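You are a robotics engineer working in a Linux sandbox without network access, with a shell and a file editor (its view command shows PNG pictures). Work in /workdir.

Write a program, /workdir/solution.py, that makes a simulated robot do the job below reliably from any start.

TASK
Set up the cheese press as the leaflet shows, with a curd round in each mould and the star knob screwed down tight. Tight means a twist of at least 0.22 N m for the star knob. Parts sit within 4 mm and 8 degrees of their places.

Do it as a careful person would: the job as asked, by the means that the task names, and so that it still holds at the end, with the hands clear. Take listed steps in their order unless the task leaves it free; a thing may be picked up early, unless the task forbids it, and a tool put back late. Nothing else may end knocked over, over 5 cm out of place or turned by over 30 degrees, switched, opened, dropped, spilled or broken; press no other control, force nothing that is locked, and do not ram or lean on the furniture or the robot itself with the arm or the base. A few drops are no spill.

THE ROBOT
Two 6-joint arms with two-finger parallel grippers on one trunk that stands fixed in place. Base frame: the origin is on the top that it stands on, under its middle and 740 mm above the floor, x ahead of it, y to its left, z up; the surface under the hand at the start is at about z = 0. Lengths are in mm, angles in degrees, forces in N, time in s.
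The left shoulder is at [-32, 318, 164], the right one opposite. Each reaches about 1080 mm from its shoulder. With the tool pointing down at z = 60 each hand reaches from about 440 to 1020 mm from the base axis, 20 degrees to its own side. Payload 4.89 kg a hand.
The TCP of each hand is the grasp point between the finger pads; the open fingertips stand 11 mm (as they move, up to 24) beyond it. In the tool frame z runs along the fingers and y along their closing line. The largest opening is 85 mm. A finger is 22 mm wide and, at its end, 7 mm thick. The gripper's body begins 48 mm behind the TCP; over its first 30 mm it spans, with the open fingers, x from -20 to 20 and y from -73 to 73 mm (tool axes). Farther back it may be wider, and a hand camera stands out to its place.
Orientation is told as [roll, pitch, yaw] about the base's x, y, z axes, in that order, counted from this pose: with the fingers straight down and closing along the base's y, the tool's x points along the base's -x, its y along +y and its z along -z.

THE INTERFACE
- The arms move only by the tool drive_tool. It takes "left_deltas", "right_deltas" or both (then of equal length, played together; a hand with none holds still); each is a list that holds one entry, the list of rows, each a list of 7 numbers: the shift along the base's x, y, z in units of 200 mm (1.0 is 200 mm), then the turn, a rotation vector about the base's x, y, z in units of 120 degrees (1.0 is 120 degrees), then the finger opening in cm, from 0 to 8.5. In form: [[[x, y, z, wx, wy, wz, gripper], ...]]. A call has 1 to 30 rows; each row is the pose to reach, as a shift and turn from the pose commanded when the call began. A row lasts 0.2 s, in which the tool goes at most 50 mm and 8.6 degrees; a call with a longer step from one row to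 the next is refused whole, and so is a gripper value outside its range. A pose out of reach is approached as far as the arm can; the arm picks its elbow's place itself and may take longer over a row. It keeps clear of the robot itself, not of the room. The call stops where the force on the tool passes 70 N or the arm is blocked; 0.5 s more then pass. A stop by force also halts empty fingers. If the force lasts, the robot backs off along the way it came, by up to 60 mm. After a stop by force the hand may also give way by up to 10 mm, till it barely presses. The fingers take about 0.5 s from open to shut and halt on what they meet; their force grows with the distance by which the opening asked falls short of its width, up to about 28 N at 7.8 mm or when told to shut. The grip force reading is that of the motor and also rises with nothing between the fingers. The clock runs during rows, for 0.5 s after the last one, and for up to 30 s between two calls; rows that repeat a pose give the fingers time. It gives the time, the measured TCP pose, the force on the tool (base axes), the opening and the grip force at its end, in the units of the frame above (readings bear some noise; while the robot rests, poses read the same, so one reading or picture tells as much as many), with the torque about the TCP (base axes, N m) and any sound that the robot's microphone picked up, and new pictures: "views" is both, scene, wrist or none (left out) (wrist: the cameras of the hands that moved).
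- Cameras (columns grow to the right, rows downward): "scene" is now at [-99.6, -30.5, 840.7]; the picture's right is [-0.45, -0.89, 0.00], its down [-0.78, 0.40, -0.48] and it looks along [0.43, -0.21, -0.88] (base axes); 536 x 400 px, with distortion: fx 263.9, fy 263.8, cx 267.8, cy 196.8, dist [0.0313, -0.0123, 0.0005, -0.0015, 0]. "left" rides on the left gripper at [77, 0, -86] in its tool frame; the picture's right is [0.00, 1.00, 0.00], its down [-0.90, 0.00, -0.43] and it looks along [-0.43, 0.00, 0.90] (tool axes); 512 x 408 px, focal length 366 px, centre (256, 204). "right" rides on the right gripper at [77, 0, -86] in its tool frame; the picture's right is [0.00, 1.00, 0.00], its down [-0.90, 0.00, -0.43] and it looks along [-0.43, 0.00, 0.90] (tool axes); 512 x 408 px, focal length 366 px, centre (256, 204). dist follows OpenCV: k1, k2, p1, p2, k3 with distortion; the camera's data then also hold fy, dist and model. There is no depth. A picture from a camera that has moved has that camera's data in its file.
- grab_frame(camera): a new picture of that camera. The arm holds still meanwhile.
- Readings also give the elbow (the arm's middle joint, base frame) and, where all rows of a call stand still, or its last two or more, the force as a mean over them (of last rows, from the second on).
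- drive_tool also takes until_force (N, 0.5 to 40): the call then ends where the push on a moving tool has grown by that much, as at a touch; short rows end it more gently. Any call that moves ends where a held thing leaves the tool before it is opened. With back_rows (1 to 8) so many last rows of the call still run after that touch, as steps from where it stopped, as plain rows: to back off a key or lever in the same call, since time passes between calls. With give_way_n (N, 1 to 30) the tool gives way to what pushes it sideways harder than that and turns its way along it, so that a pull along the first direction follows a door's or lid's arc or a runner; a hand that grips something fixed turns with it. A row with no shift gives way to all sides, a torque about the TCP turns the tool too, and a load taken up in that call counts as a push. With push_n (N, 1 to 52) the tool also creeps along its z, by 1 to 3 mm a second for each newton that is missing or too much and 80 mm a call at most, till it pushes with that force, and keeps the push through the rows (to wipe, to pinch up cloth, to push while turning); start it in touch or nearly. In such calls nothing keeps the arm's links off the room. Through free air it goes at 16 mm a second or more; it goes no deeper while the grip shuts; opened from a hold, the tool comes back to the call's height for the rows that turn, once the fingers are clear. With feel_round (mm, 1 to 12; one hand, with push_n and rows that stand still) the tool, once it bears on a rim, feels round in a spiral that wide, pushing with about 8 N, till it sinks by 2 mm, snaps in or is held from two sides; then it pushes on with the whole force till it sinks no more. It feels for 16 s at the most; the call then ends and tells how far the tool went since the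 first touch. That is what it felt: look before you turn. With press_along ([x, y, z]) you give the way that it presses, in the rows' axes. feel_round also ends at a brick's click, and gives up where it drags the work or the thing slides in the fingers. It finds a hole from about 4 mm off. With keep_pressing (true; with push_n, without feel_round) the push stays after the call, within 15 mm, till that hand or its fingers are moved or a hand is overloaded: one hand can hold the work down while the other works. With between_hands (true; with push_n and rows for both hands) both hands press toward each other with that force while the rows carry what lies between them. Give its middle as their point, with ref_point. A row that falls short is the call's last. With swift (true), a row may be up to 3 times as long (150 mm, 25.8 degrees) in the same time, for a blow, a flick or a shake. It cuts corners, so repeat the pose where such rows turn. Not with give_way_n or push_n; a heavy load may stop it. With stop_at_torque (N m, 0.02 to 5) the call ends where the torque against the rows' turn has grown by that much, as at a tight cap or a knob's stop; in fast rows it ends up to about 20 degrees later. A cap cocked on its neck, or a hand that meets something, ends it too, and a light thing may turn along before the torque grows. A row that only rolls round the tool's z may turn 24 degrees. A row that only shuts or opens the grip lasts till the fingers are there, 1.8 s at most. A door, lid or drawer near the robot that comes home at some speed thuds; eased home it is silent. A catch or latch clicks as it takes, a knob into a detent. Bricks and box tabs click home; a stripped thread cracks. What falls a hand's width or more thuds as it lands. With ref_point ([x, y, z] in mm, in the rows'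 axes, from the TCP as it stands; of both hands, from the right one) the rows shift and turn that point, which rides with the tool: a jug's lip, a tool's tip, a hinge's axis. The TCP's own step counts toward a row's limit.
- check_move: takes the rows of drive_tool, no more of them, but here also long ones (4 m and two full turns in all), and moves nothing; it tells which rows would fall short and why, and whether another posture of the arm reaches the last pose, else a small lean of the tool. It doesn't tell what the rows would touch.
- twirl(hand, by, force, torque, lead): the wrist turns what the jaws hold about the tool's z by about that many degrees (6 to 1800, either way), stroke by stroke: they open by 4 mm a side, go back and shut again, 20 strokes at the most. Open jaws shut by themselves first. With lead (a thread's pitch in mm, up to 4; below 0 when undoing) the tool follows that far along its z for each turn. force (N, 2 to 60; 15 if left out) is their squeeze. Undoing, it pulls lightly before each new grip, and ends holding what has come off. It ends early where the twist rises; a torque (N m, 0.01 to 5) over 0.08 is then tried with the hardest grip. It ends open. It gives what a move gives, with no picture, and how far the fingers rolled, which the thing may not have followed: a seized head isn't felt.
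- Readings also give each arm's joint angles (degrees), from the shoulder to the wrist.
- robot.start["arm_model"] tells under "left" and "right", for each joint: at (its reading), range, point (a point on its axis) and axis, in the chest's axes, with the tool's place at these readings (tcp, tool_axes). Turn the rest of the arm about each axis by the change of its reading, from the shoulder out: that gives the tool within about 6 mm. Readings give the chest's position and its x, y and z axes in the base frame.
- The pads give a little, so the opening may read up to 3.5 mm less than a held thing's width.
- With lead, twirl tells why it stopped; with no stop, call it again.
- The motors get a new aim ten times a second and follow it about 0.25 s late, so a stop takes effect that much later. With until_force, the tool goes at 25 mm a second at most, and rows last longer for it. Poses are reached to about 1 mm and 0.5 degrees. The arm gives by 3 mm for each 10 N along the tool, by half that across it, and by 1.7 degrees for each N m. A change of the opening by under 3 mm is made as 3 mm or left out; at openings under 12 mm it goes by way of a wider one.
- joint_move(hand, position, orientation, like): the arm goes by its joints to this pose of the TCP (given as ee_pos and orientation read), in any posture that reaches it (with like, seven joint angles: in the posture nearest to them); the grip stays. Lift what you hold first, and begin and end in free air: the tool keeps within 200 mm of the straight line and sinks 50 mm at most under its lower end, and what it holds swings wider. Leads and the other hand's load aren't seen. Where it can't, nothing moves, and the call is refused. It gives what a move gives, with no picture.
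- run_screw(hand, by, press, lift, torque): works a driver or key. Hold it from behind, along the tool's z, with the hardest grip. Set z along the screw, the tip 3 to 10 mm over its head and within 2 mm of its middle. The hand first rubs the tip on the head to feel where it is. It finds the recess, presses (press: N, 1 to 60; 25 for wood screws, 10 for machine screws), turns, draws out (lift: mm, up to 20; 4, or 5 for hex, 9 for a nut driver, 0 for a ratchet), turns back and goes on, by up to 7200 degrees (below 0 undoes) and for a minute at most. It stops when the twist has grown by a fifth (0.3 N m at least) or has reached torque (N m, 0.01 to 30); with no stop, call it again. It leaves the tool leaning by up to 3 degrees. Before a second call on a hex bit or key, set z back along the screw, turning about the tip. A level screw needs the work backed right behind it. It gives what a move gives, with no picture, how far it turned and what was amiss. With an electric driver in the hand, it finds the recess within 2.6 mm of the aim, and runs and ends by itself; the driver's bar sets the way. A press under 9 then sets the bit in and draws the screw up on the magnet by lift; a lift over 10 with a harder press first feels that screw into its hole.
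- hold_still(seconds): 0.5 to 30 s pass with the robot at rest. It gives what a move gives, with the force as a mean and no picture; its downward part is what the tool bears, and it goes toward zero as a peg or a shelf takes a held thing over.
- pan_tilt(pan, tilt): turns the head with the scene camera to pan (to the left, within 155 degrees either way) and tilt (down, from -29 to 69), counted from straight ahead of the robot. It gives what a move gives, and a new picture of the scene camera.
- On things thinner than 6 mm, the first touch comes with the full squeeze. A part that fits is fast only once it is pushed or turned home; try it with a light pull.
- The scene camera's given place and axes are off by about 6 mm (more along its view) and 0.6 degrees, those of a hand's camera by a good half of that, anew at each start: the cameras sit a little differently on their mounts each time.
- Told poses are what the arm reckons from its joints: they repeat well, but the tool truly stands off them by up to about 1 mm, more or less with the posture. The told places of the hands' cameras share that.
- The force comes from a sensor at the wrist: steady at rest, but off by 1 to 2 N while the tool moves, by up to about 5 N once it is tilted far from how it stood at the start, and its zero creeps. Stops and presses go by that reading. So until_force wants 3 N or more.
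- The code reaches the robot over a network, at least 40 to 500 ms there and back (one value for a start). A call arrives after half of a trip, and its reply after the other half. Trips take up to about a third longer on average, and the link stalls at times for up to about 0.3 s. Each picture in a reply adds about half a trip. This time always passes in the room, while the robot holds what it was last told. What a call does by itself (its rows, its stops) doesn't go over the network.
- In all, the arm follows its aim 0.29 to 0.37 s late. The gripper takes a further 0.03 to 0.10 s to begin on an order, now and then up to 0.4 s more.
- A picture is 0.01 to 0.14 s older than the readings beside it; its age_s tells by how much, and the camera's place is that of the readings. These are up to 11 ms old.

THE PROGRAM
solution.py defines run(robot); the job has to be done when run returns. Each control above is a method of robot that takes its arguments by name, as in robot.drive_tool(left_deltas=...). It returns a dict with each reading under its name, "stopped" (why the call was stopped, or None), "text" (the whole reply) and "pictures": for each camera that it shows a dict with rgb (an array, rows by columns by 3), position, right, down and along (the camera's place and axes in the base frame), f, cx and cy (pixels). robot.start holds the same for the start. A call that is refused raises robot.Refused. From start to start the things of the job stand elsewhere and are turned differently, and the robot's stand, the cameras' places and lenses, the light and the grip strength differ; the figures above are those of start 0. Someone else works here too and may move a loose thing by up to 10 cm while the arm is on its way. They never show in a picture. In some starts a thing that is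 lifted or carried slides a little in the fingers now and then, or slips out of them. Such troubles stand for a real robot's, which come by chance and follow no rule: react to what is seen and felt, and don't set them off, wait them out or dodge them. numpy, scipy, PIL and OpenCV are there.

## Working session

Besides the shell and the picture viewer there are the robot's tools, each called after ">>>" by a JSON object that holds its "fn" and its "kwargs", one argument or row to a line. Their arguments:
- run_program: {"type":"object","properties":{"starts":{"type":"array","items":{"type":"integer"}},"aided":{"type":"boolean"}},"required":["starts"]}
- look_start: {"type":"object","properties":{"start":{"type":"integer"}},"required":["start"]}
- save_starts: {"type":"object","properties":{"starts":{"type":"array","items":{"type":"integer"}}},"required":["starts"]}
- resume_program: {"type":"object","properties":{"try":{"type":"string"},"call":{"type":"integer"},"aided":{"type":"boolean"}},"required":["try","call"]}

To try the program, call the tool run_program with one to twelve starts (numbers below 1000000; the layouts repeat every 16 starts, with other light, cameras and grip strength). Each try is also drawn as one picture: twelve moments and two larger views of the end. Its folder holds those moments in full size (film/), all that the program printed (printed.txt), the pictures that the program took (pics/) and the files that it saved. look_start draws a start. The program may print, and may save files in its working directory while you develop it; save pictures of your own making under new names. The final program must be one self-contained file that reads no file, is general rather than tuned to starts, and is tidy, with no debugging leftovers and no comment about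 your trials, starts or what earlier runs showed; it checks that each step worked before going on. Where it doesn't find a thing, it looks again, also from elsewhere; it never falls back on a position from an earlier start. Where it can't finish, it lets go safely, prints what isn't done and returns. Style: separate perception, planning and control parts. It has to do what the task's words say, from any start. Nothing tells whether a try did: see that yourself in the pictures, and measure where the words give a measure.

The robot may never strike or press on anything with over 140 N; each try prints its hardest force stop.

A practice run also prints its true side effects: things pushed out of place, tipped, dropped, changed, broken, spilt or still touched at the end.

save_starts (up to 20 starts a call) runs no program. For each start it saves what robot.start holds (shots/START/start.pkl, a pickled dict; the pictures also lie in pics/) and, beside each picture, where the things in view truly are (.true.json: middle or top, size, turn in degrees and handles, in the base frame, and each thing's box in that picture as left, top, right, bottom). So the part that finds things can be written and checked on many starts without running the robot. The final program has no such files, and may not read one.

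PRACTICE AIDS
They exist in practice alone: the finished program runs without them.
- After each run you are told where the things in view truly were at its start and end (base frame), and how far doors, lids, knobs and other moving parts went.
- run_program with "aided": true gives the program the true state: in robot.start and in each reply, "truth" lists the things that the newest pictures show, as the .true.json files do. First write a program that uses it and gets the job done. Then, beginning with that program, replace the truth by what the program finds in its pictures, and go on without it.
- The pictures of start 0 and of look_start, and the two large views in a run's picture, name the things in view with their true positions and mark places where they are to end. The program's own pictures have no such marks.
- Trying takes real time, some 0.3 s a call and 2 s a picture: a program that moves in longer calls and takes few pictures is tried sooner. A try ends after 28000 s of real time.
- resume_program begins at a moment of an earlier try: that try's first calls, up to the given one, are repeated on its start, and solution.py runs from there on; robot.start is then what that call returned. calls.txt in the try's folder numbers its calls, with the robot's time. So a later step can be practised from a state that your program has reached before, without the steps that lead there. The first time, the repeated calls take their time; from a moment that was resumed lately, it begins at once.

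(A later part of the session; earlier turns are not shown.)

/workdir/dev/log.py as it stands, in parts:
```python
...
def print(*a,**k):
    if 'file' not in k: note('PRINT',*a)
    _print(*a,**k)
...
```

View /workdir/runs/053_start98/film.png

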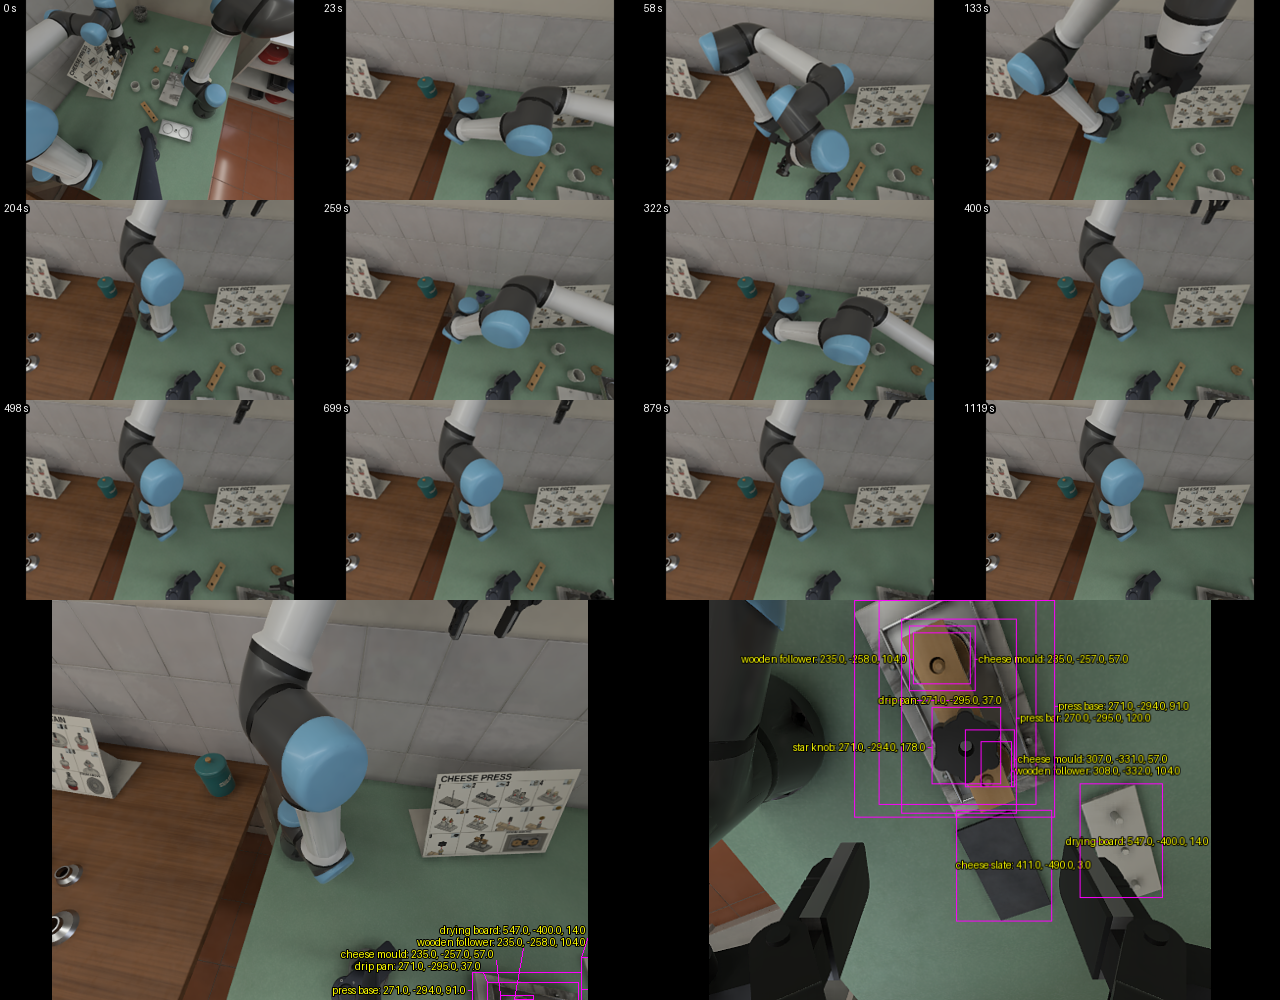

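```bash
cd /workdir/dev; cat src/10_view.py src/12_fit.py src/14_search.py
```

```text
# =============================================================================
# PERCEPTION: pictures
# =============================================================================

def span(origin, ray, low, high):
    """The stretch of a ray, as shares of its length, that lies between two bounds."""
    ray = np.where(np.abs(ray) < 1e-9, 1e-9, ray)
    one, other = (low - origin) / ray, (high - origin) / ray
    return np.minimum(one, other), np.maximum(one, other)


def round_span(x, y, along_x, along_y, radius):
    """The stretch of a ray that lies within a circle; it is empty where the ray misses it."""
    square = along_x ** 2 + along_y ** 2 + 1e-9
    middle = -(x * along_x + y * along_y) / square
    half = middle ** 2 - (x ** 2 + y ** 2 - radius ** 2) / square
    half = np.sign(half) * np.sqrt(np.abs(half))
    return middle - half, middle + half


def hidden(eye, points, pose, slabs, grown=0.0):
    """Which points the slabs at a pose hide from an eye."""
    eye, points = moved(inverse(pose), eye), moved(inverse(pose), points)
    ray_x, ray_y, ray_z = np.moveaxis(points - eye, -1, 0)[..., None]
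    x, y, half_x, half_y, radius, bottom, top, bore = slabs.T
    x, y = eye[0] - x, eye[1] - y
    flat = span(x, ray_x, -half_x - grown, half_x + grown), span(y, ray_y, -half_y - grown, half_y + grown)
    circle, upright = round_span(x, y, ray_x, ray_y, radius + grown), span(eye[2], ray_z, bottom - grown, top + grown)
    enter = np.maximum(np.where(radius > 0, circle[0], np.maximum(flat[0][0], flat[1][0])), upright[0]).clip(0)
    leave = np.minimum(np.where(radius > 0, circle[1], np.minimum(flat[0][1], flat[1][1])), upright[1]).clip(None, 1)
    hollow = round_span(x, y, ray_x, ray_y, np.maximum(bore - grown, 0))
    return ((enter < leave) & ~((bore > 0) & (hollow[0] < enter) & (leave < hollow[1]))).any(axis=-1)


def behind_capsules(eye, points, capsules):
    ones, others, radii = capsules
    return (segment_gaps(eye, points[..., None, :], ones, others) < radii + 8).any(axis=-1)


def log_colour(rgb):
    """Two hue coordinates and the brightness, all as logarithms, so that light and colour cast only shift them."""
    red, green, blue = np.moveaxis(np.log(rgb + 6.0), -1, 0)
    return np.stack([red - green, blue - green, green], axis=-1).astype(np.float32)


def table_colour(colours):
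    """The commonest green among log colours."""
    red, blue, brightness = np.moveaxis(colours, -1, 0)
    colours = colours[(red + blue < -0.22) & (np.abs(red - blue) < 0.45) & (brightness > 3.4)]
    if len(colours) < 500:
        return None
    usual = np.median(colours, axis=0)
    for _ in range(3):
        usual = np.median(colours[np.linalg.norm(colours[:, :2] - usual[:2], axis=1) < 0.1], axis=0)
    return usual


class Camera:
    """A camera at one place, with what of the robot stands in its view."""

    def __init__(self, pose, lens, tool=None, opening=WIDE_OPEN, capsules=()):
        self.told, self.lens, self.tool, self.opening = pose, lens, tool, opening
        self.capsules = [MAST_CAPSULES[0][:1], MAST_CAPSULES[1][:1], MAST_CAPSULES[2][:1]]
        for more in capsules:
            self.capsules = [np.concatenate(pair) for pair in zip(self.capsules, more)]
        self.mount = np.eye(4)

    @property
    def pose(self):
        return self.told @ self.mount

    def pixels(self, points):
        """Where points fall in the picture, as column and row."""
        to_camera = inverse(self.pose)
        local = to_camera[:3, :3] @ points.reshape(-1, 3).T + to_camera[:3, 3:]
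        flat = local[:2] / np.maximum(local[2], 1e-3)
        if self.lens.bulge[0]:
            square = np.minimum(flat[0] ** 2 + flat[1] ** 2, 2.5)
            flat *= 1 + self.lens.bulge[0] * square + self.lens.bulge[1] * square ** 2
        return (self.lens.focal * flat + self.lens.centre[:, None] - 0.5).T.reshape(*points.shape[:-1], 2)

    def shows(self, points, border=6):
        """Which points are within the picture and not behind the robot."""
        pixels = self.pixels(points)
        seen = ((pixels > border) & (pixels < self.lens.size - 1 - border)).all(axis=-1)
        eye, points = self.pose[:3, 3], points[seen]
        covered = behind_capsules(eye, points, self.capsules) | hidden(eye, points, np.eye(4), MAST_FOOT, 2.0)
        if self.tool is not None:
            covered |= hidden(eye, points, self.tool, hand_slabs(self.opening)[FINGER_SLABS], 1.5)
        seen[seen] = ~covered
        return seen


def camera_of(picture):
    """The told pose and the lens of the camera that took a picture."""
    pose, axes = shift(*picture["position"]), np.transpose([picture["right"], picture["down"], picture["along"]])
    pose[:3, :3] = Rotation.from_matrix(axes).as_matrix()
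    lens = SimpleNamespace(focal=picture["f"], centre=np.array([picture["cx"], picture["cy"]]),
                           bulge=picture.get("dist", (0.0, 0.0)), size=np.array(picture["rgb"].shape[1::-1]))
    return pose, lens


def sample(image, pixels):
    """An image's values at pixel places of any shape."""
    count = pixels.size // 2
    rows = np.zeros((count // 1024 + 1, 1024, 2), np.float32)
    rows.reshape(-1, 2)[:count] = pixels.reshape(-1, 2).clip(-2, 4000)
    values = cv2.remap(image, rows, None, cv2.INTER_LINEAR, borderMode=cv2.BORDER_REPLICATE)
    return values.reshape(-1, *image.shape[2:])[:count].reshape(pixels.shape[:-1] + image.shape[2:])


class View(Camera):
    """A picture, also as log colours counted from the table's, with its camera."""

    def __init__(self, rgb, colours, pose, lens, **surroundings):
        super().__init__(pose, lens, **surroundings)
        self.rgb, self.colours = rgb, colours

    @cached_property
    def ground(self):
        """A coarse grid over the picture, cast onto the table, and where the robot leaves it in sight."""
        columns, rows = (np.arange(2.0, size, 4) for size in self.lens.size)
        flat = (np.dstack(np.meshgrid(columns, rows)) - self.lens.centre) / self.lens.focal
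        eye, rays = self.pose[:3, 3], at_height(flat, 1.0) @ self.pose[:3, :3].T
        points = eye - rays * eye[2] / np.minimum(rays[..., 2:], -0.1)
        return points, self.shows(points, 3)

    def bare(self, points):
        """Which points have the table's colour."""
        colours = sample(self.colours, self.pixels(points))
        return (np.linalg.norm(colours[..., :2], axis=-1) < 0.13) & (np.abs(colours[..., 2]) < 0.9)


class Optics:
    """What is known of one camera: its lens, its place on the hand and how the table looks to it."""

    def __init__(self, picture, tool):
        pose, self.lens = camera_of(picture)
        self.camera_in_tool, self.mount, self.tables = inverse(tool) @ pose, np.eye(4), []

    def view(self, picture, **surroundings):
        rgb = cv2.GaussianBlur(picture["rgb"].astype(np.float32), (0, 0), 0.7)
        colours = log_colour(rgb)
        if (table := table_colour(colours[::3, ::3])) is not None:
            self.tables.append(table)
        if self.tables:
            colours -= np.median(self.tables, axis=0)
        view = View(rgb, colours, *camera_of(picture), **surroundings)
        view.mount = self.mount
        return view


def find_table(views):
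    """The table's edges as rows (outward x, outward y, distance from the origin)."""
    steps = np.arange(-1500.0, 1501.0, 10.0)
    cells = lattice(steps, steps)
    shown = [view.shows(at_height(cells, 0.0), 2) for view in views]
    bare = np.any([seen & view.bare(at_height(cells, 0.0)) for view, seen in zip(views, shown)], axis=0)
    foreign = cells[np.any(shown, axis=0) & ~bare]
    bare = ndimage.binary_opening(bare.reshape(len(steps), -1), np.ones((4, 4)))
    labels, _ = ndimage.label(ndimage.binary_dilation(bare, iterations=6))
    sizes = np.bincount(labels[bare], minlength=1)
    table = cells[(bare & (sizes[labels] > 0.15 * sizes.max())).ravel()]
    if len(table) < 2000:
        raise Trouble("the table was not found")

    def edges_at(degrees):
        angles = np.radians(degrees + 90.0 * np.arange(4))
        outward = np.stack([np.cos(angles), np.sin(angles)], axis=1)
        return np.column_stack([outward, (table @ outward.T).max(axis=0)])

    return min(map(edges_at, range(90)), key=lambda edges: (foreign @ edges[:, :2].T < edges[:, 2]).all(axis=1).sum())
# =============================================================================
# PERCEPTION: fitting the things' edges to pictures
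# =============================================================================

def fixed_edges(slabs, spacing):
    """Points and tangents along the rims of slabs, without the stretches that lie in another slab."""
    points, tangents = [], []
    for slab in slabs:
        rims = [(*outline(slab, spacing), slab[6], -0.3), (*outline(slab, spacing), slab[5], 0.3)]
        if slab[7]:
            ring, outward = outline(disc(slab[7], 0, 0, *slab[:2]), spacing / 2)
            rims.append((ring, -outward, slab[6], -0.3))
        for ring, outward, z, inward in rims:
            bare = ~inside(at_height(ring + 0.4 * outward, z + inward), slabs)
            bare &= ~inside(at_height(ring - 0.4 * outward, z - inward), slabs)
            points.append(at_height(ring, z)[bare])
            tangents.append(at_height(outward[:, ::-1] * (-1, 1), 0.0)[bare])
    return np.vstack(points), np.vstack(tangents)


def inside(points, slabs):
    """Which points lie in the material of slabs; a bore goes through all slabs at its height."""
    bored = np.linalg.norm(points[:, None, :2] - slabs[:, :2], axis=-1) < slabs[:, 7]
    bored &= (points[:, 2:] > slabs[:, 5]) & (points[:, 2:] < slabs[:, 6])
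    return (slab_distance(points, slabs) < 0) & ~bored.any(axis=1)


def silhouettes(slabs, eye, spacing):
    """Points up both sides of the round slabs, as seen from an eye."""
    points = [np.zeros((0, 3))]
    for x, y, _, _, radius, bottom, top, _ in slabs[slabs[:, 4] > 0]:
        distance, bearing = np.hypot(eye[0] - x, eye[1] - y), np.arctan2(eye[1] - y, eye[0] - x)
        if distance > 1.3 * radius:
            for angle in bearing + np.array([-1, 1]) * np.arccos(radius / distance):
                points.append(lattice([x + radius * np.cos(angle)], [y + radius * np.sin(angle)],
                                      np.arange(bottom + 1.5, top - 1.4, spacing)))
    points = np.vstack(points)
    return points, np.tile(UP, (len(points), 1))


EDGES = {kind: fixed_edges(slabs, EDGE_SPACING[kind]) for kind, slabs in SHAPES.items() if kind != "leaflet"}


def visible_edges(view, thing, others=()):
    """The points and tangents, in the thing's own frame, of its edges that a view should show."""
    eye, slabs = view.pose[:3, 3], SHAPES[thing.kind]
    sides = silhouettes(slabs, moved(inverse(thing.pose), eye), EDGE_SPACING[thing.kind])
    points, tangents = (np.vstack(pair) for pair in zip(EDGES[thing.kind], sides))
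    placed = moved(thing.pose, points)
    seen = view.shows(placed) & ~hidden(eye, placed, thing.pose, slabs, -0.15)
    for other in others:
        if other is not thing:
            flat = thing.pose[2, 3] > other.pose[2, 3] + 1.5
            seen[seen] = ~hidden(eye, placed[seen] + 0.5 * UP, other.pose, SHAPES[other.kind], 0.0 if flat else 1.0)
    return points[seen], tangents[seen]


def image_normals(view, points, tangents):
    """The pixels of edge points, and the directions across the edges in the picture."""
    pixels = view.pixels(points)
    along = view.pixels(points + 0.1 * tangents) - pixels
    return pixels, unit(along[..., ::-1] * (1, -1) + 1e-9)


def edge_offsets(view, pixels, normals, reach):
    """How far along each normal the picture's nearest clear edge lies, and how much it can be trusted."""
    steps = np.arange(-reach - 1.5, reach + 1.6, 0.5)
    lines = pixels[:, None] + steps[:, None] * normals[:, None]
    sideways = normals[:, None, ::-1] * (1, -1)
    profiles = np.mean([sample(view.rgb, lines + aside * sideways) for aside in (-1.2, 0, 1.2)], axis=0)
    level = profiles.mean(axis=(1, 2))[:, None] + 25
    slopes = np.linalg.norm(profiles[:, 2:] - profiles[:, :-2], axis=-1) / level
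    before, here, after = slopes[:, :-2], slopes[:, 1:-1], slopes[:, 2:]
    places = steps[2:-2] + 0.25 * (before - after) / np.minimum(before - 2 * here + after, -1e-6)
    trust = np.where((here >= before) & (here > after), here ** 2 / (here ** 2 + 0.05 ** 2), 0.0)
    best = np.argmax(trust * np.sqrt(here) * np.exp(-2 * (places.clip(-99, 99) / reach) ** 2), axis=1)
    rows = np.arange(len(pixels))
    return places[rows, best].clip(-reach - 1, reach + 1), trust[rows, best]


def nudge(change):
    return shift(*change[:3]) @ turn(*change[3:])


def edge_equations(view, thing, edges, reach):
    """Weighted offsets of a thing's edges in a view, and how they answer to nudges of the thing and of the camera."""
    points, tangents = edges
    pixels, normals = image_normals(view, moved(thing.pose, points), tangents @ thing.pose[:3, :3].T)
    offsets, trust = edge_offsets(view, pixels, normals, reach)
    to_camera = inverse(view.pose) @ thing.pose
    local = moved(to_camera, points)
    pull = view.lens.focal / local[:, 2:] * np.column_stack([normals, -dot(normals, local[:, :2]) / local[:, 2]])
    own = pull @ to_camera[:3, :3]
    by_thing = np.hstack([own, np.radians(np.cross(points, own))])
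    by_camera = -np.hstack([pull, np.radians(np.cross(local, pull))])
    weights = trust / (1 + (offsets / (0.25 * reach + 0.1)) ** 2) * INDEPENDENT_EDGES / (len(points) + 40) / 0.5 ** 2
    root = np.sqrt(weights)[:, None]
    return offsets * root[:, 0], by_thing * root, by_camera * root, trust * (np.abs(offsets) < 1.3)


INDEPENDENT_EDGES = 40.0


def fit(things, spreads, views, others=(), reaches=(5, 3, 3, 2, 2, 2), mount_spread=None):
    """Moves things until their edges lie on those in the views, and with a mount spread the camera on its hand too.

    Spreads tell how far each of a pose's three shifts and three turns may be off.
    Gives, per thing, the share of its edges that was found.
    """
    stiffness = 1 / np.concatenate([*spreads, np.full(6, 1e-4) if mount_spread is None else mount_spread]) ** 2
    change, starts, mount = np.zeros(len(stiffness)), [thing.pose for thing in things], views[0].mount
    for count, reach in enumerate(reaches):
        if count % 3 == 0:
            edges = [[visible_edges(view, thing, others) for view in views] for thing in things]
        matrix, vector, found = np.diag(stiffness), -stiffness * change, [[np.zeros(0)] for _ in things]
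        for index, thing in enumerate(things):
            columns = np.r_[6 * index:6 * index + 6, len(change) - 6:len(change)]
            for view, seen in zip(views, edges[index]):
                if len(seen[0]) >= 8:
                    offsets, *slopes, hits = edge_equations(view, thing, seen, reach)
                    slopes = np.hstack(slopes)
                    matrix[np.ix_(columns, columns)] += slopes.T @ slopes
                    vector[columns] += slopes.T @ offsets
                    found[index].append(hits)
        change += np.linalg.solve(matrix, vector)
        for thing, start, own in zip(things, starts, change.reshape(-1, 6)):
            thing.pose = start @ nudge(own)
        if mount_spread is not None:
            for view in views:
                view.mount = mount @ nudge(change[-6:])
    return [np.concatenate(hits).sum() / (len(np.concatenate(hits)) + 8) for hits in found]
# =============================================================================
# PERCEPTION: searching pictures for the things
# =============================================================================

WOOD, PALE = ((0.41, -0.2, -0.1), (0.17, 0.2, 0.8)), ((0.2, 0.11, 0.25), (0.11, 0.11, 0.8))
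COLOURS = {  # the usual log colour, counted from the table's, and how far it may be off
    "leaflet": PALE, "base": PALE, "board": PALE, "mould": ((0.18, 0.09, 0.1), (0.11, 0.11, 0.9)),
    "pan": ((0.18, 0.14, 0.0), (0.11, 0.12, 1.5)), "spring": ((0.15, 0.12, -0.2), (0.12, 0.12, 1.5)),
    "slate": ((0.16, 0.18, -0.7), (0.11, 0.13, 0.55)), "knob": ((0.18, 0.15, -0.9), (0.11, 0.13, 0.55)),
    "curd": ((0.22, 0.02, 0.45), (0.11, 0.1, 0.55)), "washer": ((0.4, -0.7, 0.0), (0.25, 0.45, 1.5)),
    "bar": WOOD, "follower": WOOD}
SEARCH_STEPS = {"leaflet": (12.0, 3.0), "base": (6.0, 3.0), "pan": (5.0, 4.0), "board": (5.0, 4.0),
                "slate": (5.0, 4.0), "bar": (4.0, 4.0), "knob": (2.5, 15.0), "spring": (2.5, 15.0),
                "washer": (2.5, 360.0), **dict.fromkeys(("mould", "curd", "follower"), (3.0, 360.0))}
SYMMETRY = {"leaflet": 360.0, "knob": 60.0, **dict.fromkeys(("base", "pan", "board", "slate", "bar"), 180.0)}
SUPPORTS = ("slate", "board")


def spacing_for(kind):
    return SEARCH_STEPS[kind][0]


def colour_likeness(colours, kind):
    off = (colours - np.float32(COLOURS[kind][0])) / np.float32(COLOURS[kind][1])
    return 1 / (1 + dot(off, off) ** 3)


def thinned(points, count):
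    return points[np.linspace(0, len(points) - 1, min(count, len(points))).astype(int)]


def sketch(kind, rest):
    """Edge points and tangents that show from most places above a thing at rest, and points within its body."""
    eye, body = 1e4 * rest[2, :3], SKINS[kind] * (0.85, 0.85, 1)
    if kind == "leaflet":
        corners = np.array([LEAFLET_FOOT, LEAFLET_RIDGE, LEAFLET_RIDGE * (-1, 1, 1), LEAFLET_FOOT * (-1, 1, 1)])
        sides = np.roll(corners, -1, axis=0) - corners
        points = np.vstack([corners + share * sides for share in np.linspace(0.04, 0.96, 14)])
        middle = corners.mean(axis=0)
        body = np.vstack([middle + share * (points[::3] - middle) for share in (0.4, 0.92)])
        return points, np.tile(unit(sides), (14, 1)), body
    if kind == "spring":
        rings = [fixed_edges(np.array([disc(radius, z, 29)]), 6.0) for radius, z in ((9.9, 2), (7.2, 20), (9.9, 11))]
        points, tangents = map(np.vstack, zip(*rings))
        body = SKINS[kind] * (0.7, 0.7, 1)
    else:
        sides = [silhouettes(SHAPES[kind], eye, EDGE_SPACING[kind])] if rest[2, 2] < 0.9 else []
        points, tangents = map(np.vstack, zip(EDGES[kind], *sides))
        shown = (moved(rest, points)[:, 2] > 2) & ~hidden(eye, points + 0.2 * unit(eye), np.eye(4), SHAPES[kind], -0.3)
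        points, tangents = thinned(points[shown], 60), thinned(tangents[shown], 60)
    return moved(rest, points), tangents @ rest[:3, :3].T, moved(rest, thinned(body[body[:, 2] < 60], 29))


def attitudes(kind):
    """The ways in which a kind may rest, with their sketches, the turns to try and how readily each is believed."""
    ways = [(np.eye(4), SYMMETRY.get(kind, 1.0), SEARCH_STEPS[kind][1], 1.0)]
    if kind in LYING_TILT:
        ways.append((grounded(kind, turn(y=LYING_TILT[kind])), 180.0 if kind in REVERSIBLE else 360.0, 15.0,
                     1.0 if kind == "spring" else 0.8))
    front = unit(np.cross((1, 0, 0), LEAFLET_RIDGE - LEAFLET_FOOT)) if kind == "leaflet" else UP
    return [SimpleNamespace(rest=rest, sketch=sketch(kind, rest), front=front, credit=credit,
                            turns=[turn(z=yaw) for yaw in np.arange(0.0, period, step)])
            for rest, period, step, credit in ways]


ATTITUDES = {kind: attitudes(kind) for kind in SHAPES}


def clear_sight(view, known):
    """An image that is one where neither the robot nor a known thing is in the way of the table.

    The leaflet is given a wide berth towards its top, so that nothing printed there is taken for a part.
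    """
    (ground, clear), eye = view.ground, view.pose[:3, 3]
    clear = clear.copy()
    for thing in known:
        if thing.kind not in SUPPORTS:
            slabs = SHAPES[thing.kind]
            near = clear & behind_capsules(eye, ground, [np.array([part]) for part in thing.capsule()])
            berth = 3 + 0.1 * slabs[:, 6] * (thing.kind == "leaflet")
            clear[near] = ~hidden(eye, ground[near], thing.pose, slabs, berth)
    return cv2.resize(clear.astype(np.float32), tuple(view.lens.size))


def evidence(view, kind, spacing, known):
    """An image of the edges' doubled directions, the likeness to a kind's colour, and the clear sight."""
    scale = float(view.lens.focal / view.pose[2, 3])

    def blurred(image, millimetres):
        return cv2.GaussianBlur(image, (0, 0), millimetres * scale)

    rgb = blurred(view.rgb, 0.45 * spacing)
    across, down = (cv2.Sobel(rgb, -1, *order, scale=0.45 * spacing * scale / 8) for order in ((1, 0), (0, 1)))
    wide, high, slant = dot(across, across), dot(down, down), dot(across, down)
    strength = wide + high + (0.04 * (rgb[..., 1] + 25)) ** 2
    likeness, clear = colour_likeness(view.colours, kind), clear_sight(view, known)
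    if kind == "spring":  # a small patch where slopes of brightness cancel each other, as they do across wires
        slopes = np.dstack(np.gradient(blurred(view.colours[..., 2], 0.3))) * scale * clear[..., None]
        mean = blurred(slopes, 3.5)
        wiry = blurred(np.sqrt(dot(slopes, slopes)), 3.5) - np.sqrt(dot(mean, mean))
        wiry = cv2.morphologyEx(wiry ** 2 / (wiry ** 2 + 0.04 ** 2), cv2.MORPH_OPEN,
                                cv2.getStructuringElement(cv2.MORPH_ELLIPSE, (2 * round(7 * scale) + 1,) * 2))
        likeness = (2 * wiry - 3 * blurred(wiry, 25.0)).clip(0) * (0.5 + 0.5 * blurred(likeness, 3.0))
    return cv2.merge([clear * (wide - high) / strength, clear * 2 * slant / strength, clear * likeness, clear])


def edge_support(view, image, spots, turned, points, tangents):
    """Per spot, how well turned edges lie along those in an image of evidence, and how much of them is in sight."""
    pixels, normals = image_normals(view, spots + moved(turned, points)[:, None], moved(turned, tangents)[:, None])
    values, (across, down) = sample(image, pixels), np.moveaxis(normals, -1, 0)
    agreement = values[..., 0] * (across ** 2 - down ** 2) + 2 * values[..., 1] * across * down
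    return agreement.mean(axis=0), values[..., 3].mean(axis=0)


def ratings(view, image, spots, attitude):
    """Per spot and turn, how well a thing in some attitude fits an image of evidence, and how much of it shows."""
    points, tangents, body = attitude.sketch
    scores, sights = np.zeros((2, len(spots), len(attitude.turns)), np.float32)

    def averaged(rows, offsets):
        return sample(image, view.pixels(spots[rows] + offsets[:, None])).mean(axis=0).T[2:]

    sizes = np.ptp(body[:, :2], axis=0)
    colour, sight = averaged(slice(None), thinned(body, 9) * (*np.full(2, 0.8 * sizes.min() / sizes.max()), 1))
    sights[:], hopeful = sight[:, None], np.flatnonzero((sight > 0.4) & (colour > 0.45 * sight))
    for index, turned in enumerate(attitude.turns):
        colour, sight = averaged(hopeful, moved(turned, body))
        rows, colour = hopeful[colour > 0.5 * sight], (colour / (sight + 0.03))[colour > 0.5 * sight]
        agreement, sights[rows, index] = edge_support(view, image, spots[rows], turned, points, tangents)
        scores[rows, index] = attitude.credit * colour * agreement / (sights[rows, index] + 0.1)
        sights[:, index] *= (view.pose[:3, 3] - spots - moved(turned, body[0])) @ moved(turned, attitude.front) > 90
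    return scores, sights


def aligned(thing, views):
    """A large upright thing, moved a little to where the views show the most of its outline."""
    points, tangents, _ = ATTITUDES[thing.kind][0].sketch
    spots = at_height(lattice(*[np.arange(-40.0, 41.0, 4.0)] * 2), 0.0) + thing.pose[:3, 3]
    turns = [turn(z=yaw_of(thing.pose) + yaw) for yaw in np.arange(-6.0, 6.1, 1.5)]
    support = np.zeros((len(turns), len(spots)))
    for view in views:
        image = evidence(view, thing.kind, 10.0, [])
        support += [edge_support(view, image, spots, turned, points, tangents)[0] for turned in turns]
    turned, spot = np.unravel_index(support.argmax(), support.shape)
    return Thing(thing.kind, shift(*spots[spot]) @ turns[turned])


def on_ground(cells, known):
    """Cells as points on the table, or on the slate or the board where they lie over one."""
    spots = at_height(cells, 0.0)
    for thing in known:
        if thing.kind in SUPPORTS:
            slab = SHAPES[thing.kind][0]
            spots[plan_distance(moved(inverse(thing.pose), spots), slab) < 0, 2] = slab[6]
    return spots


def resting_spots(cells, kind, known):
    """The cells, raised onto what they lie over, where the known things leave room for a thing's middle."""
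    spots, free = on_ground(cells, known), np.ones(len(cells), bool)
    for thing in known:
        slabs = SHAPES[thing.kind][int(thing.kind in SUPPORTS and kind not in SUPPORTS):]
        if len(slabs):
            level = thing.middle[2] if is_lying(thing) else thing.pose[2, 3] + slabs[0, 5] + 1
            gaps = slab_distance(moved(inverse(thing.pose), at_height(cells, level)), slabs)
            free &= gaps > 0.6 * SKINS[kind][:, 1].max()
    return spots[free]


def peaks(scores, sights, spots, spacing, apart, count):
    """The most promising spots and turns, some way apart, each with the score on which the views agree."""
    best, total, weight = np.zeros((3, *scores.shape[1:]), np.float32)
    for score, sight in zip(scores, sights):
        best, total, weight = np.maximum(best, score * np.sqrt(sight)), total + score * sight ** 2, weight + sight ** 2
    promise, found = best + 2 * total / (weight + 0.1), []
    while promise.size and promise.max() > 0.05 and len(found) < count:
        spot, turned = np.unravel_index(promise.argmax(), promise.shape)
        distances, weights = np.linalg.norm(spots - spots[spot], axis=1), sights[:, spot, turned].astype(float) ** 2
        near = scores[:, distances < 8 + spacing].take(turned + np.arange(-1, 2), axis=2, mode="wrap")
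        found.append((weights @ near.max(axis=(1, 2)) / (weights.sum() + 0.1), spot, turned))
        promise[distances < apart] = 0
    return found


def search(kind, views, cells, known, count=1):
    """The likeliest places of a kind of thing among some cells, best first, as pairs of a score and a thing."""
    spacing, spots, found = spacing_for(kind), resting_spots(cells, kind, known), []
    tables = [np.zeros((2, len(views), len(spots), len(attitude.turns)), np.float16) for attitude in ATTITUDES[kind]]
    for index, view in enumerate(views):
        framed = np.flatnonzero((np.abs(view.pixels(spots) - view.lens.centre) < view.lens.centre + 20).all(axis=1))
        if len(framed):
            image = evidence(view, kind, spacing, known)
            for table, attitude in zip(tables, ATTITUDES[kind]):
                table[:, index, framed] = ratings(view, image, spots[framed], attitude)
    for table, attitude in zip(tables, ATTITUDES[kind]):
        for score, spot, turned in peaks(*table, spots, spacing, elbow_room(kind), count + 6):
            found.append((score, Thing(kind, shift(*spots[spot]) @ attitude.turns[turned] @ attitude.rest)))
    return sorted(found, key=lambda pair: -pair[0])


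def elbow_room(kind):
    """The least distance between the middles of two things of a kind."""
    return min(40.0, 1.5 * SKINS[kind][:, 1].max())
```

```bash
cd /workdir/dev; cat src/20_kin.py src/27_survey.py
```

```text
# =============================================================================
# PLANNING: arm kinematics and clearances
# =============================================================================

FOOT = {"left": np.array([60.0, 420.0, 164.0]), "right": np.array([60.0, -420.0, 164.0])}
SIDE = {"left": -1.0, "right": 1.0}
UPPER_ARM, FOREARM, WRIST_ASIDE, WRIST_AHEAD, WRIST_TO_TCP = 425.0, 392.0, 134.0, 100.0, 242.1
JOINT_LOW = np.array([-167.0, -92.0, 8.0, -63.0, 15.0, -172.0])
JOINT_HIGH = np.array([167.0, 109.0, 162.5, 270.0, 165.0, 172.0])


def arm_skeleton(hand, joints):
    """Joint centres, link directions and the tool pose for rows of six joint angles."""
    q = np.radians(np.atleast_2d(joints))
    side = SIDE[hand]
    cos, sin = np.cos(q[:, :1] * side), np.sin(q[:, :1] * side)
    ahead = np.hstack([cos, sin, 0 * cos])
    aside = side * np.hstack([-sin, cos, 0 * cos])
    lean, bend = q[:, 1:2], q[:, 1:2] + q[:, 2:3]
    pitch = bend - q[:, 3:4]
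    elbow = FOOT[hand] + UPPER_ARM * (ahead * np.sin(lean) + UP * np.cos(lean))
    wrist = elbow + FOREARM * (ahead * np.sin(bend) + UP * np.cos(bend))
    out = ahead * np.cos(pitch) - UP * np.sin(pitch)
    back = ahead * np.sin(pitch) + UP * np.cos(pitch)
    z = aside * np.cos(q[:, 4:5]) - back * np.sin(q[:, 4:5])
    roll = side * q[:, 5:6]
    x = -out * np.cos(roll) - np.cross(z, out) * np.sin(roll)
    knuckle = wrist + WRIST_ASIDE * aside + WRIST_AHEAD * out
    tool = np.tile(np.eye(4), (len(q), 1, 1))
    tool[:, :3, :] = np.stack([x, np.cross(z, x), z, knuckle + WRIST_TO_TCP * z], axis=-1)
    return SimpleNamespace(aside=aside, elbow=elbow, wrist=wrist, out=out, knuckle=knuckle, tool=tool)


def tool_poses(hand, joints):
    return arm_skeleton(hand, joints).tool


def joint_angles(hand, tools):
    """Elbow-up joint angles for tool poses; rows of NaN where a pose is out of reach."""
    tools = np.reshape(tools, (-1, 4, 4))
    side = SIDE[hand]
    x, z = tools[:, :3, 0], tools[:, :3, 2]
    knuckle = tools[:, :3, 3] - WRIST_TO_TCP * z - FOOT[hand]
    with np.errstate(invalid="ignore", divide="ignore"):
        heading = np.arctan2(knuckle[:, 1], knuckle[:, 0])
        heading -= side * np.arcsin(WRIST_ASIDE / np.hypot(knuckle[:, 0], knuckle[:, 1]))
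        ahead = np.stack([np.cos(heading), np.sin(heading), 0 * heading], axis=1)
        aside = side * np.cross(UP, ahead)
        swing = np.arccos(np.clip(dot(z, aside), -1, 1))
        pitch = np.arctan2(-dot(z, ahead), -z[:, 2])
        out = ahead * np.cos(pitch)[:, None] - UP * np.sin(pitch)[:, None]
        wrist = knuckle - WRIST_AHEAD * out
        reach, height = dot(wrist, ahead), wrist[:, 2]
        elbow = np.arccos((reach ** 2 + height ** 2 - UPPER_ARM ** 2 - FOREARM ** 2) / (2 * UPPER_ARM * FOREARM))
        lean = np.arctan2(reach, height) - np.arctan2(FOREARM * np.sin(elbow), UPPER_ARM + FOREARM * np.cos(elbow))
        roll = np.arctan2(-dot(x, np.cross(z, out)), -dot(x, out))
        q = np.degrees(np.stack([side * heading, lean, elbow, lean + elbow - pitch, swing, side * roll], axis=1))
        q[:, 0] = wrapped(q[:, 0])
        q[~within_limits(q, 0.0)] = np.nan
    return q


def within_limits(joints, spare=3.0):
    return ((joints >= JOINT_LOW + spare) & (joints <= JOINT_HIGH - spare)).all(axis=-1)


def arm_capsules(hand, joints, opening=WIDE_OPEN, load=None):
    """Both ends and the radii of capsules round an arm: seven for its links, then those of its hand and load."""
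    s = arm_skeleton(hand, joints)
    foot = np.broadcast_to(FOOT[hand], s.elbow.shape)
    links = [(foot - 140 * UP, foot + 20 * UP, 66),
             (foot + 38 * s.aside, foot + 158 * s.aside, 61),
             (foot + 138 * s.aside, s.elbow + 138 * s.aside, 52),
             (s.elbow + 27 * s.aside, s.elbow + 150 * s.aside, 58),
             (s.elbow + 7 * s.aside, s.wrist + 7 * s.aside, 40),
             (s.wrist - 13 * s.aside, s.wrist + 127 * s.aside, 41),
             (s.knuckle - 110 * s.out, s.knuckle + 10 * s.out, 41)]
    half = opening / 2
    carried = [((0, 0, -262), (0, 0, -110), 42), ((0, -50, -70), (0, 50, -70), 24),
               ((0, -half - 12, -32), (0, half + 12, -32), 21), ((0, -half, 8), (0, half, 8), 16),
               ((35, 0, -116), (81, 0, -99), 21), ((-42, 0, -110), (-42, 0, -92), 22)]
    for one, other, radius in carried + ([load.capsule()] if load else []):
        links.append((moved(s.tool, np.array(one, float)), moved(s.tool, np.array(other, float)), radius))
    ones, others, radii = zip(*links)
    return np.stack(ones, axis=1), np.stack(others, axis=1), np.array(radii, float)


def segment_gaps(a0, a1, b0, b1):
    """Shortest distances between two sets of line segments."""
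    u, v, w = a1 - a0, b1 - b0, a0 - b0
    uu, uv, vv, uw, vw = dot(u, u) + 1e-9, dot(u, v), dot(v, v) + 1e-9, dot(u, w), dot(v, w)
    s = np.clip((uv * vw - vv * uw) / (uu * vv - uv ** 2 + 1e-6), 0, 1)
    t = np.clip((uv * s + vw) / vv, 0, 1)
    s = np.clip((uv * t - uw) / uu, 0, 1)
    return np.linalg.norm(w + s[..., None] * u - t[..., None] * v, axis=-1)


def capsule_gaps(first, second):
    """Per row, the least gap between any capsule of the first set and any of the second."""
    (a0, a1, ra), (b0, b1, rb) = first, second
    gaps = segment_gaps(a0[..., :, None, :], a1[..., :, None, :], b0[..., None, :, :], b1[..., None, :, :])
    return (gaps - ra[:, None] - rb[None, :]).min(axis=(-2, -1))


def some(capsules, which):
    return capsules[0][..., which, :], capsules[1][..., which, :], capsules[2][which]


def spheres(capsules):
    """Centres and radii of spheres that fill capsules."""
    ones, others, radii = capsules
    counts = np.ceil(np.linalg.norm(ones[0] - others[0], axis=-1) / (0.8 * radii)).astype(int) + 1
    which = np.repeat(np.arange(len(radii)), counts)
    shares = np.concatenate([np.linspace(0, 1, count) for count in counts])[:, None]
    return ones[:, which] + shares * (others - ones)[:, which], radii[which]


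def body_gaps(hand, arm):
    """Per row, the least gap of an arm's capsules to each other and to the other arm's foot."""
    other_foot = some(arm_capsules(OTHER[hand], np.zeros(6)), slice(0, 1))
    return np.min([capsule_gaps(some(arm, slice(6, None)), some(arm, slice(0, 3))),
                   capsule_gaps(some(arm, slice(8, None)), some(arm, slice(4, 5))),
                   capsule_gaps(some(arm, slice(3, None)), other_foot)], axis=0)


def arm_gaps(hand, joints, other_arm):
    """Per row of joints, the gap between that arm, less its foot, and the other arm in any of its postures."""
    ones, others, radii = some(arm_capsules(hand, joints), slice(1, None))
    return capsule_gaps((ones[:, None], others[:, None], radii), some(other_arm, slice(1, None))).min(axis=1)
# =============================================================================
# PLANNING: where to look from
# =============================================================================

class Survey:
    """Chooses high viewpoints, one after another, until the table has been seen all over."""

    def __init__(self, room, optics):
        self.room, self.optics = room, optics
        steps = np.arange(-1200.0, 1201.0, 30.0)
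        cells = at_height(lattice(steps, steps), 0.0)
        from_feet = np.min([np.linalg.norm((cells - FOOT[hand])[:, :2], axis=1) for hand in HANDS], axis=0)
        on_table = room.within_edges(cells).min(axis=1) > 20
        self.cells = cells[on_table & (from_feet > 95) & (from_feet < 950) & (np.hypot(*cells.T[:2]) > 55)]
        self.need = np.ones(len(self.cells))
        self.joints, self.shown = np.zeros((0, 6)), np.zeros((0, len(self.cells)))

    def shown_by(self, camera):
        return camera.shows(self.cells + 10 * UP, 25) & camera.shows(self.cells + 40 * UP, 15)

    def mark(self, view, worth=1.0):
        """Lowers the need to see what a view has shown, and most where it shows the bare table."""
        shown = self.shown_by(view)
        bare = view.bare(self.cells[:, None] + at_height(lattice(*[np.arange(-28.0, 29.0, 7.0)] * 2), 0.0)).all(axis=1)
        self.need[shown & bare] *= 0.05
        self.need[shown] *= 1 - 0.75 * worth

    def prepare(self, hand, other_joints):
        """Lists the postures that look down from high up, and which cells each one shows."""
        spots = self.cells[(self.cells[:, :2] % 90 == 0).all(axis=1)]
        tools = np.array([shift(x, y, 335.0) @ pointing_down(yaw + 30 * (index % 2), 25.0)
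                          for index, (x, y, _) in enumerate(spots) for yaw in range(0, 360, 60)])
        joints = joint_angles(hand, tools)
        free = Space(self.room, hand, other_joints=other_joints).travel_margins(joints) > 18
        ones, others, radii = some(arm_capsules(hand, joints[free]), slice(0, 3))
        other_ones, other_others, _ = some(arm_capsules(OTHER[hand], other_joints), slice(0, 3))
        cameras = [Camera(tool @ self.optics[hand].camera_in_tool, self.optics[hand].lens, tool,
                          capsules=[(one, other, radii), (other_ones[0], other_others[0], radii)])
                   for tool, one, other in zip(tools[free], ones, others)]
        self.joints = joints[free]
        self.shown = np.reshape([self.shown_by(camera) for camera in cameras], (-1, len(self.cells)))

    def next_posture(self, now, least_gain):
        """The posture most worth a picture, if one is left."""
        gains = self.shown @ self.need
        if not (gains > least_gain).any():
            return None
        best = np.argmax(np.where(gains > least_gain, gains / (joint_distance(self.joints, now) + 1200), 0))
        self.shown[joint_distance(self.joints, self.joints[best]) < 100] = False
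        return self.joints[best]


def postures_round(space, thing):
    """Postures that look at a thing from all round, from near and far, in the order of the wrist's roll."""
    top, postures = (*thing.middle[:2], thing.points()[:, 2].max()), []
    for sector in range(6):
        tools = np.array([shift(*top) @ pointing_down(60 * sector + yaw) @ shift(-aside, 0, -height)
                          for height in ((70.0, 110.0), (150.0, 110.0))[sector % 2]
                          for aside in (35.0, 0.0, 70.0) for yaw in (0, 20, -20)])
        joints = joint_angles(space.hand, tools)
        postures += list(joints[space.travel_margins(joints) > 5][:1])
    return np.reshape(sorted(postures, key=lambda posture: posture[5]), (-1, 6))


def calibration_postures(space, things):
    """Postures round the first of the large things that can be looked at from nearly all sides."""
    best = np.zeros((0, 6))
    large = [thing for kind in INVENTORY if kind != "leaflet" for thing in things if thing.kind == kind]
    for thing in large[:5]:
        if len(best) < 5:
            best = max(best, postures_round(space, thing), key=len)
    return best


def viewing_posture(space, hover, load, guides, optics):
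    """A posture near a pose from which the tops of some things show past the load."""
    tops = np.vstack([thinned(moved(guide.pose, points[points[:, 2] > points[:, 2].max() - 13]), 20)
                      for guide in guides for points in [EDGES[guide.kind][0]]])
    offsets = lattice([0.0, -35.0, -70.0], [0.0, -30.0, 30.0, -60.0, 60.0])
    ahead = unit(hover[:3, 0] * (1, 1, 0))
    tools = np.array([shift(*(x * ahead + y * np.cross(UP, ahead))) @ hover for x, y in offsets])
    joints, merits = joint_angles(space.hand, tools), -np.linalg.norm(offsets, axis=1) / 400
    for index, tool in enumerate(tools):
        camera = Camera(tool @ optics.camera_in_tool, optics.lens, tool, GRIPS[load.kind].width)
        behind_load = hidden(camera.pose[:3, 3], tops, tool @ load.pose, SHAPES[load.kind], 8.0)
        merits[index] += np.mean(camera.shows(tops, 30) & ~behind_load)
    margins = space.travel_margins(joints, GRIPS[load.kind].width, load)
    return joints[np.argmax(merits - 10 * (margins < min(0, margins[0])))]
```

```bash
cd /workdir/dev; export OMP_NUM_THREADS=1 OPENBLAS_NUM_THREADS=1; cat > t48.py <<'E'
"""slip statistics: where the tool was (relative to base) when a slip was noticed, and the outcome"""
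import glob,re,snap,numpy as np,os,pickle
rows=[]
for d in sorted(glob.glob('/workdir/runs/0[45]*_start*')):
    run=os.path.basename(d)
    if not os.path.exists(d+'/notes.txt') or not os.path.exists(d+'/log.pkl'): continue
    N=open(d+'/notes.txt').read().split('\n')
    if not any('STEP pan' in l for l in N): continue
    ok=any('is set up' in l for l in N);rows.append((run,ok))
    sl=[(i,l) for i,l in enumerate(N) if 'has slipped' in l]
    if not sl: continue
    L=snap.log(run)
    for i,l in sl:
        n=int(l.split('@')[0]);kind=l.split('the ')[1].split()[0]
        e=[x for x in L if x['n']<=n][-1];h=list(e['picture'])[0];p=np.array(e['reading'][h+'_ee_pos'])
        b=[q for k,q in e['things'] if k=='base'][0];r=(np.linalg.inv(b)@np.r_[p,1])[:3]
        print(run,n,kind,'in' if 'slipped in' in l else 'out',np.round(r),'OVER' if abs(r[0])<140 and abs(r[1])<80 else '',ok)
print(len(rows),sum(o for _,o in rows),[r for r,o in rows if not o])
E
python3 t48.py
```

```text
041_start40 166 curd out [ 46. 130. 148.]  True
041_start40 318 washer out [-305. -290.  117.]  True
041_start40 332 washer out [-305. -298.  116.]  True
041_start40 346 washer out [-285. -307.  117.]  True
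041_start41 160 curd out [-292.   40.  148.]  True
041_start45 135 mould out [ 268. -117.  147.]  True
041_start45 149 mould out [ 268. -116.  147.]  True
043_start48 156 curd out [-421. -170.  148.]  True
043_start51 133 mould out [203. -83. 146.]  True
043_start52 180 curd out [-199.  167.  165.]  True
043_start54 85 pan out [216. 126. 153.]  True
044_start57 84 pan out [157. 137. 153.]  True
046_start68 194 follower out [-245. -228.  130.]  True
046_start70 90 pan out [216. 126. 152.]  True
047_start71 114 mould out [218. -87. 146.]  True
047_start72 162 curd out [ 74.  39. 211.] OVER True
047_start76 88 pan out [133. 152. 154.]  True
047_start86 157 curd out [-225.  -17.  147.]  True
048_start102 90 pan in [220. 150. 153.]  True
048_start102 187 curd out [-51.  -1. 259.] OVER True
048_start102 262 bar out [  16. -166.  125.]  True
048_start87 108 mould out [218. -87. 146.]  True
048_start92 187 curd out [-51.   1. 263.] OVER True
048_start92 262 bar out [ -47. -188.  125.]  True
049_start108 197 curd out [-304.   10.  148.]  True
049_start108 296 bar out [ -47. -188.  125.]  True
049_start99 157 curd out [-246. -224.  148.]  True
050_start91 194 curd out [-298.  216.  147.]  False
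052_start107 124 mould out [  98. -125.  246.]  True
052_start112 116 mould out [ 139. -145.  168.]  True
052_start112 132 mould out [ 159. -168.  146.]  True
053_start104 278 washer out [-224. -267.  139.]  True
053_start106 293 knob out [-370.  -15.  125.]  True
053_start124 139 mould out [224. -92. 246.]  True
053_start98 178 curd out [115. -31. 262.] OVER True
053_start98 313 bar out [ 49. -88. 208.]  True
80 74 ['040_start38', '041_start46', '044_start63', '047_start78', '048_start83', '050_start91']
```

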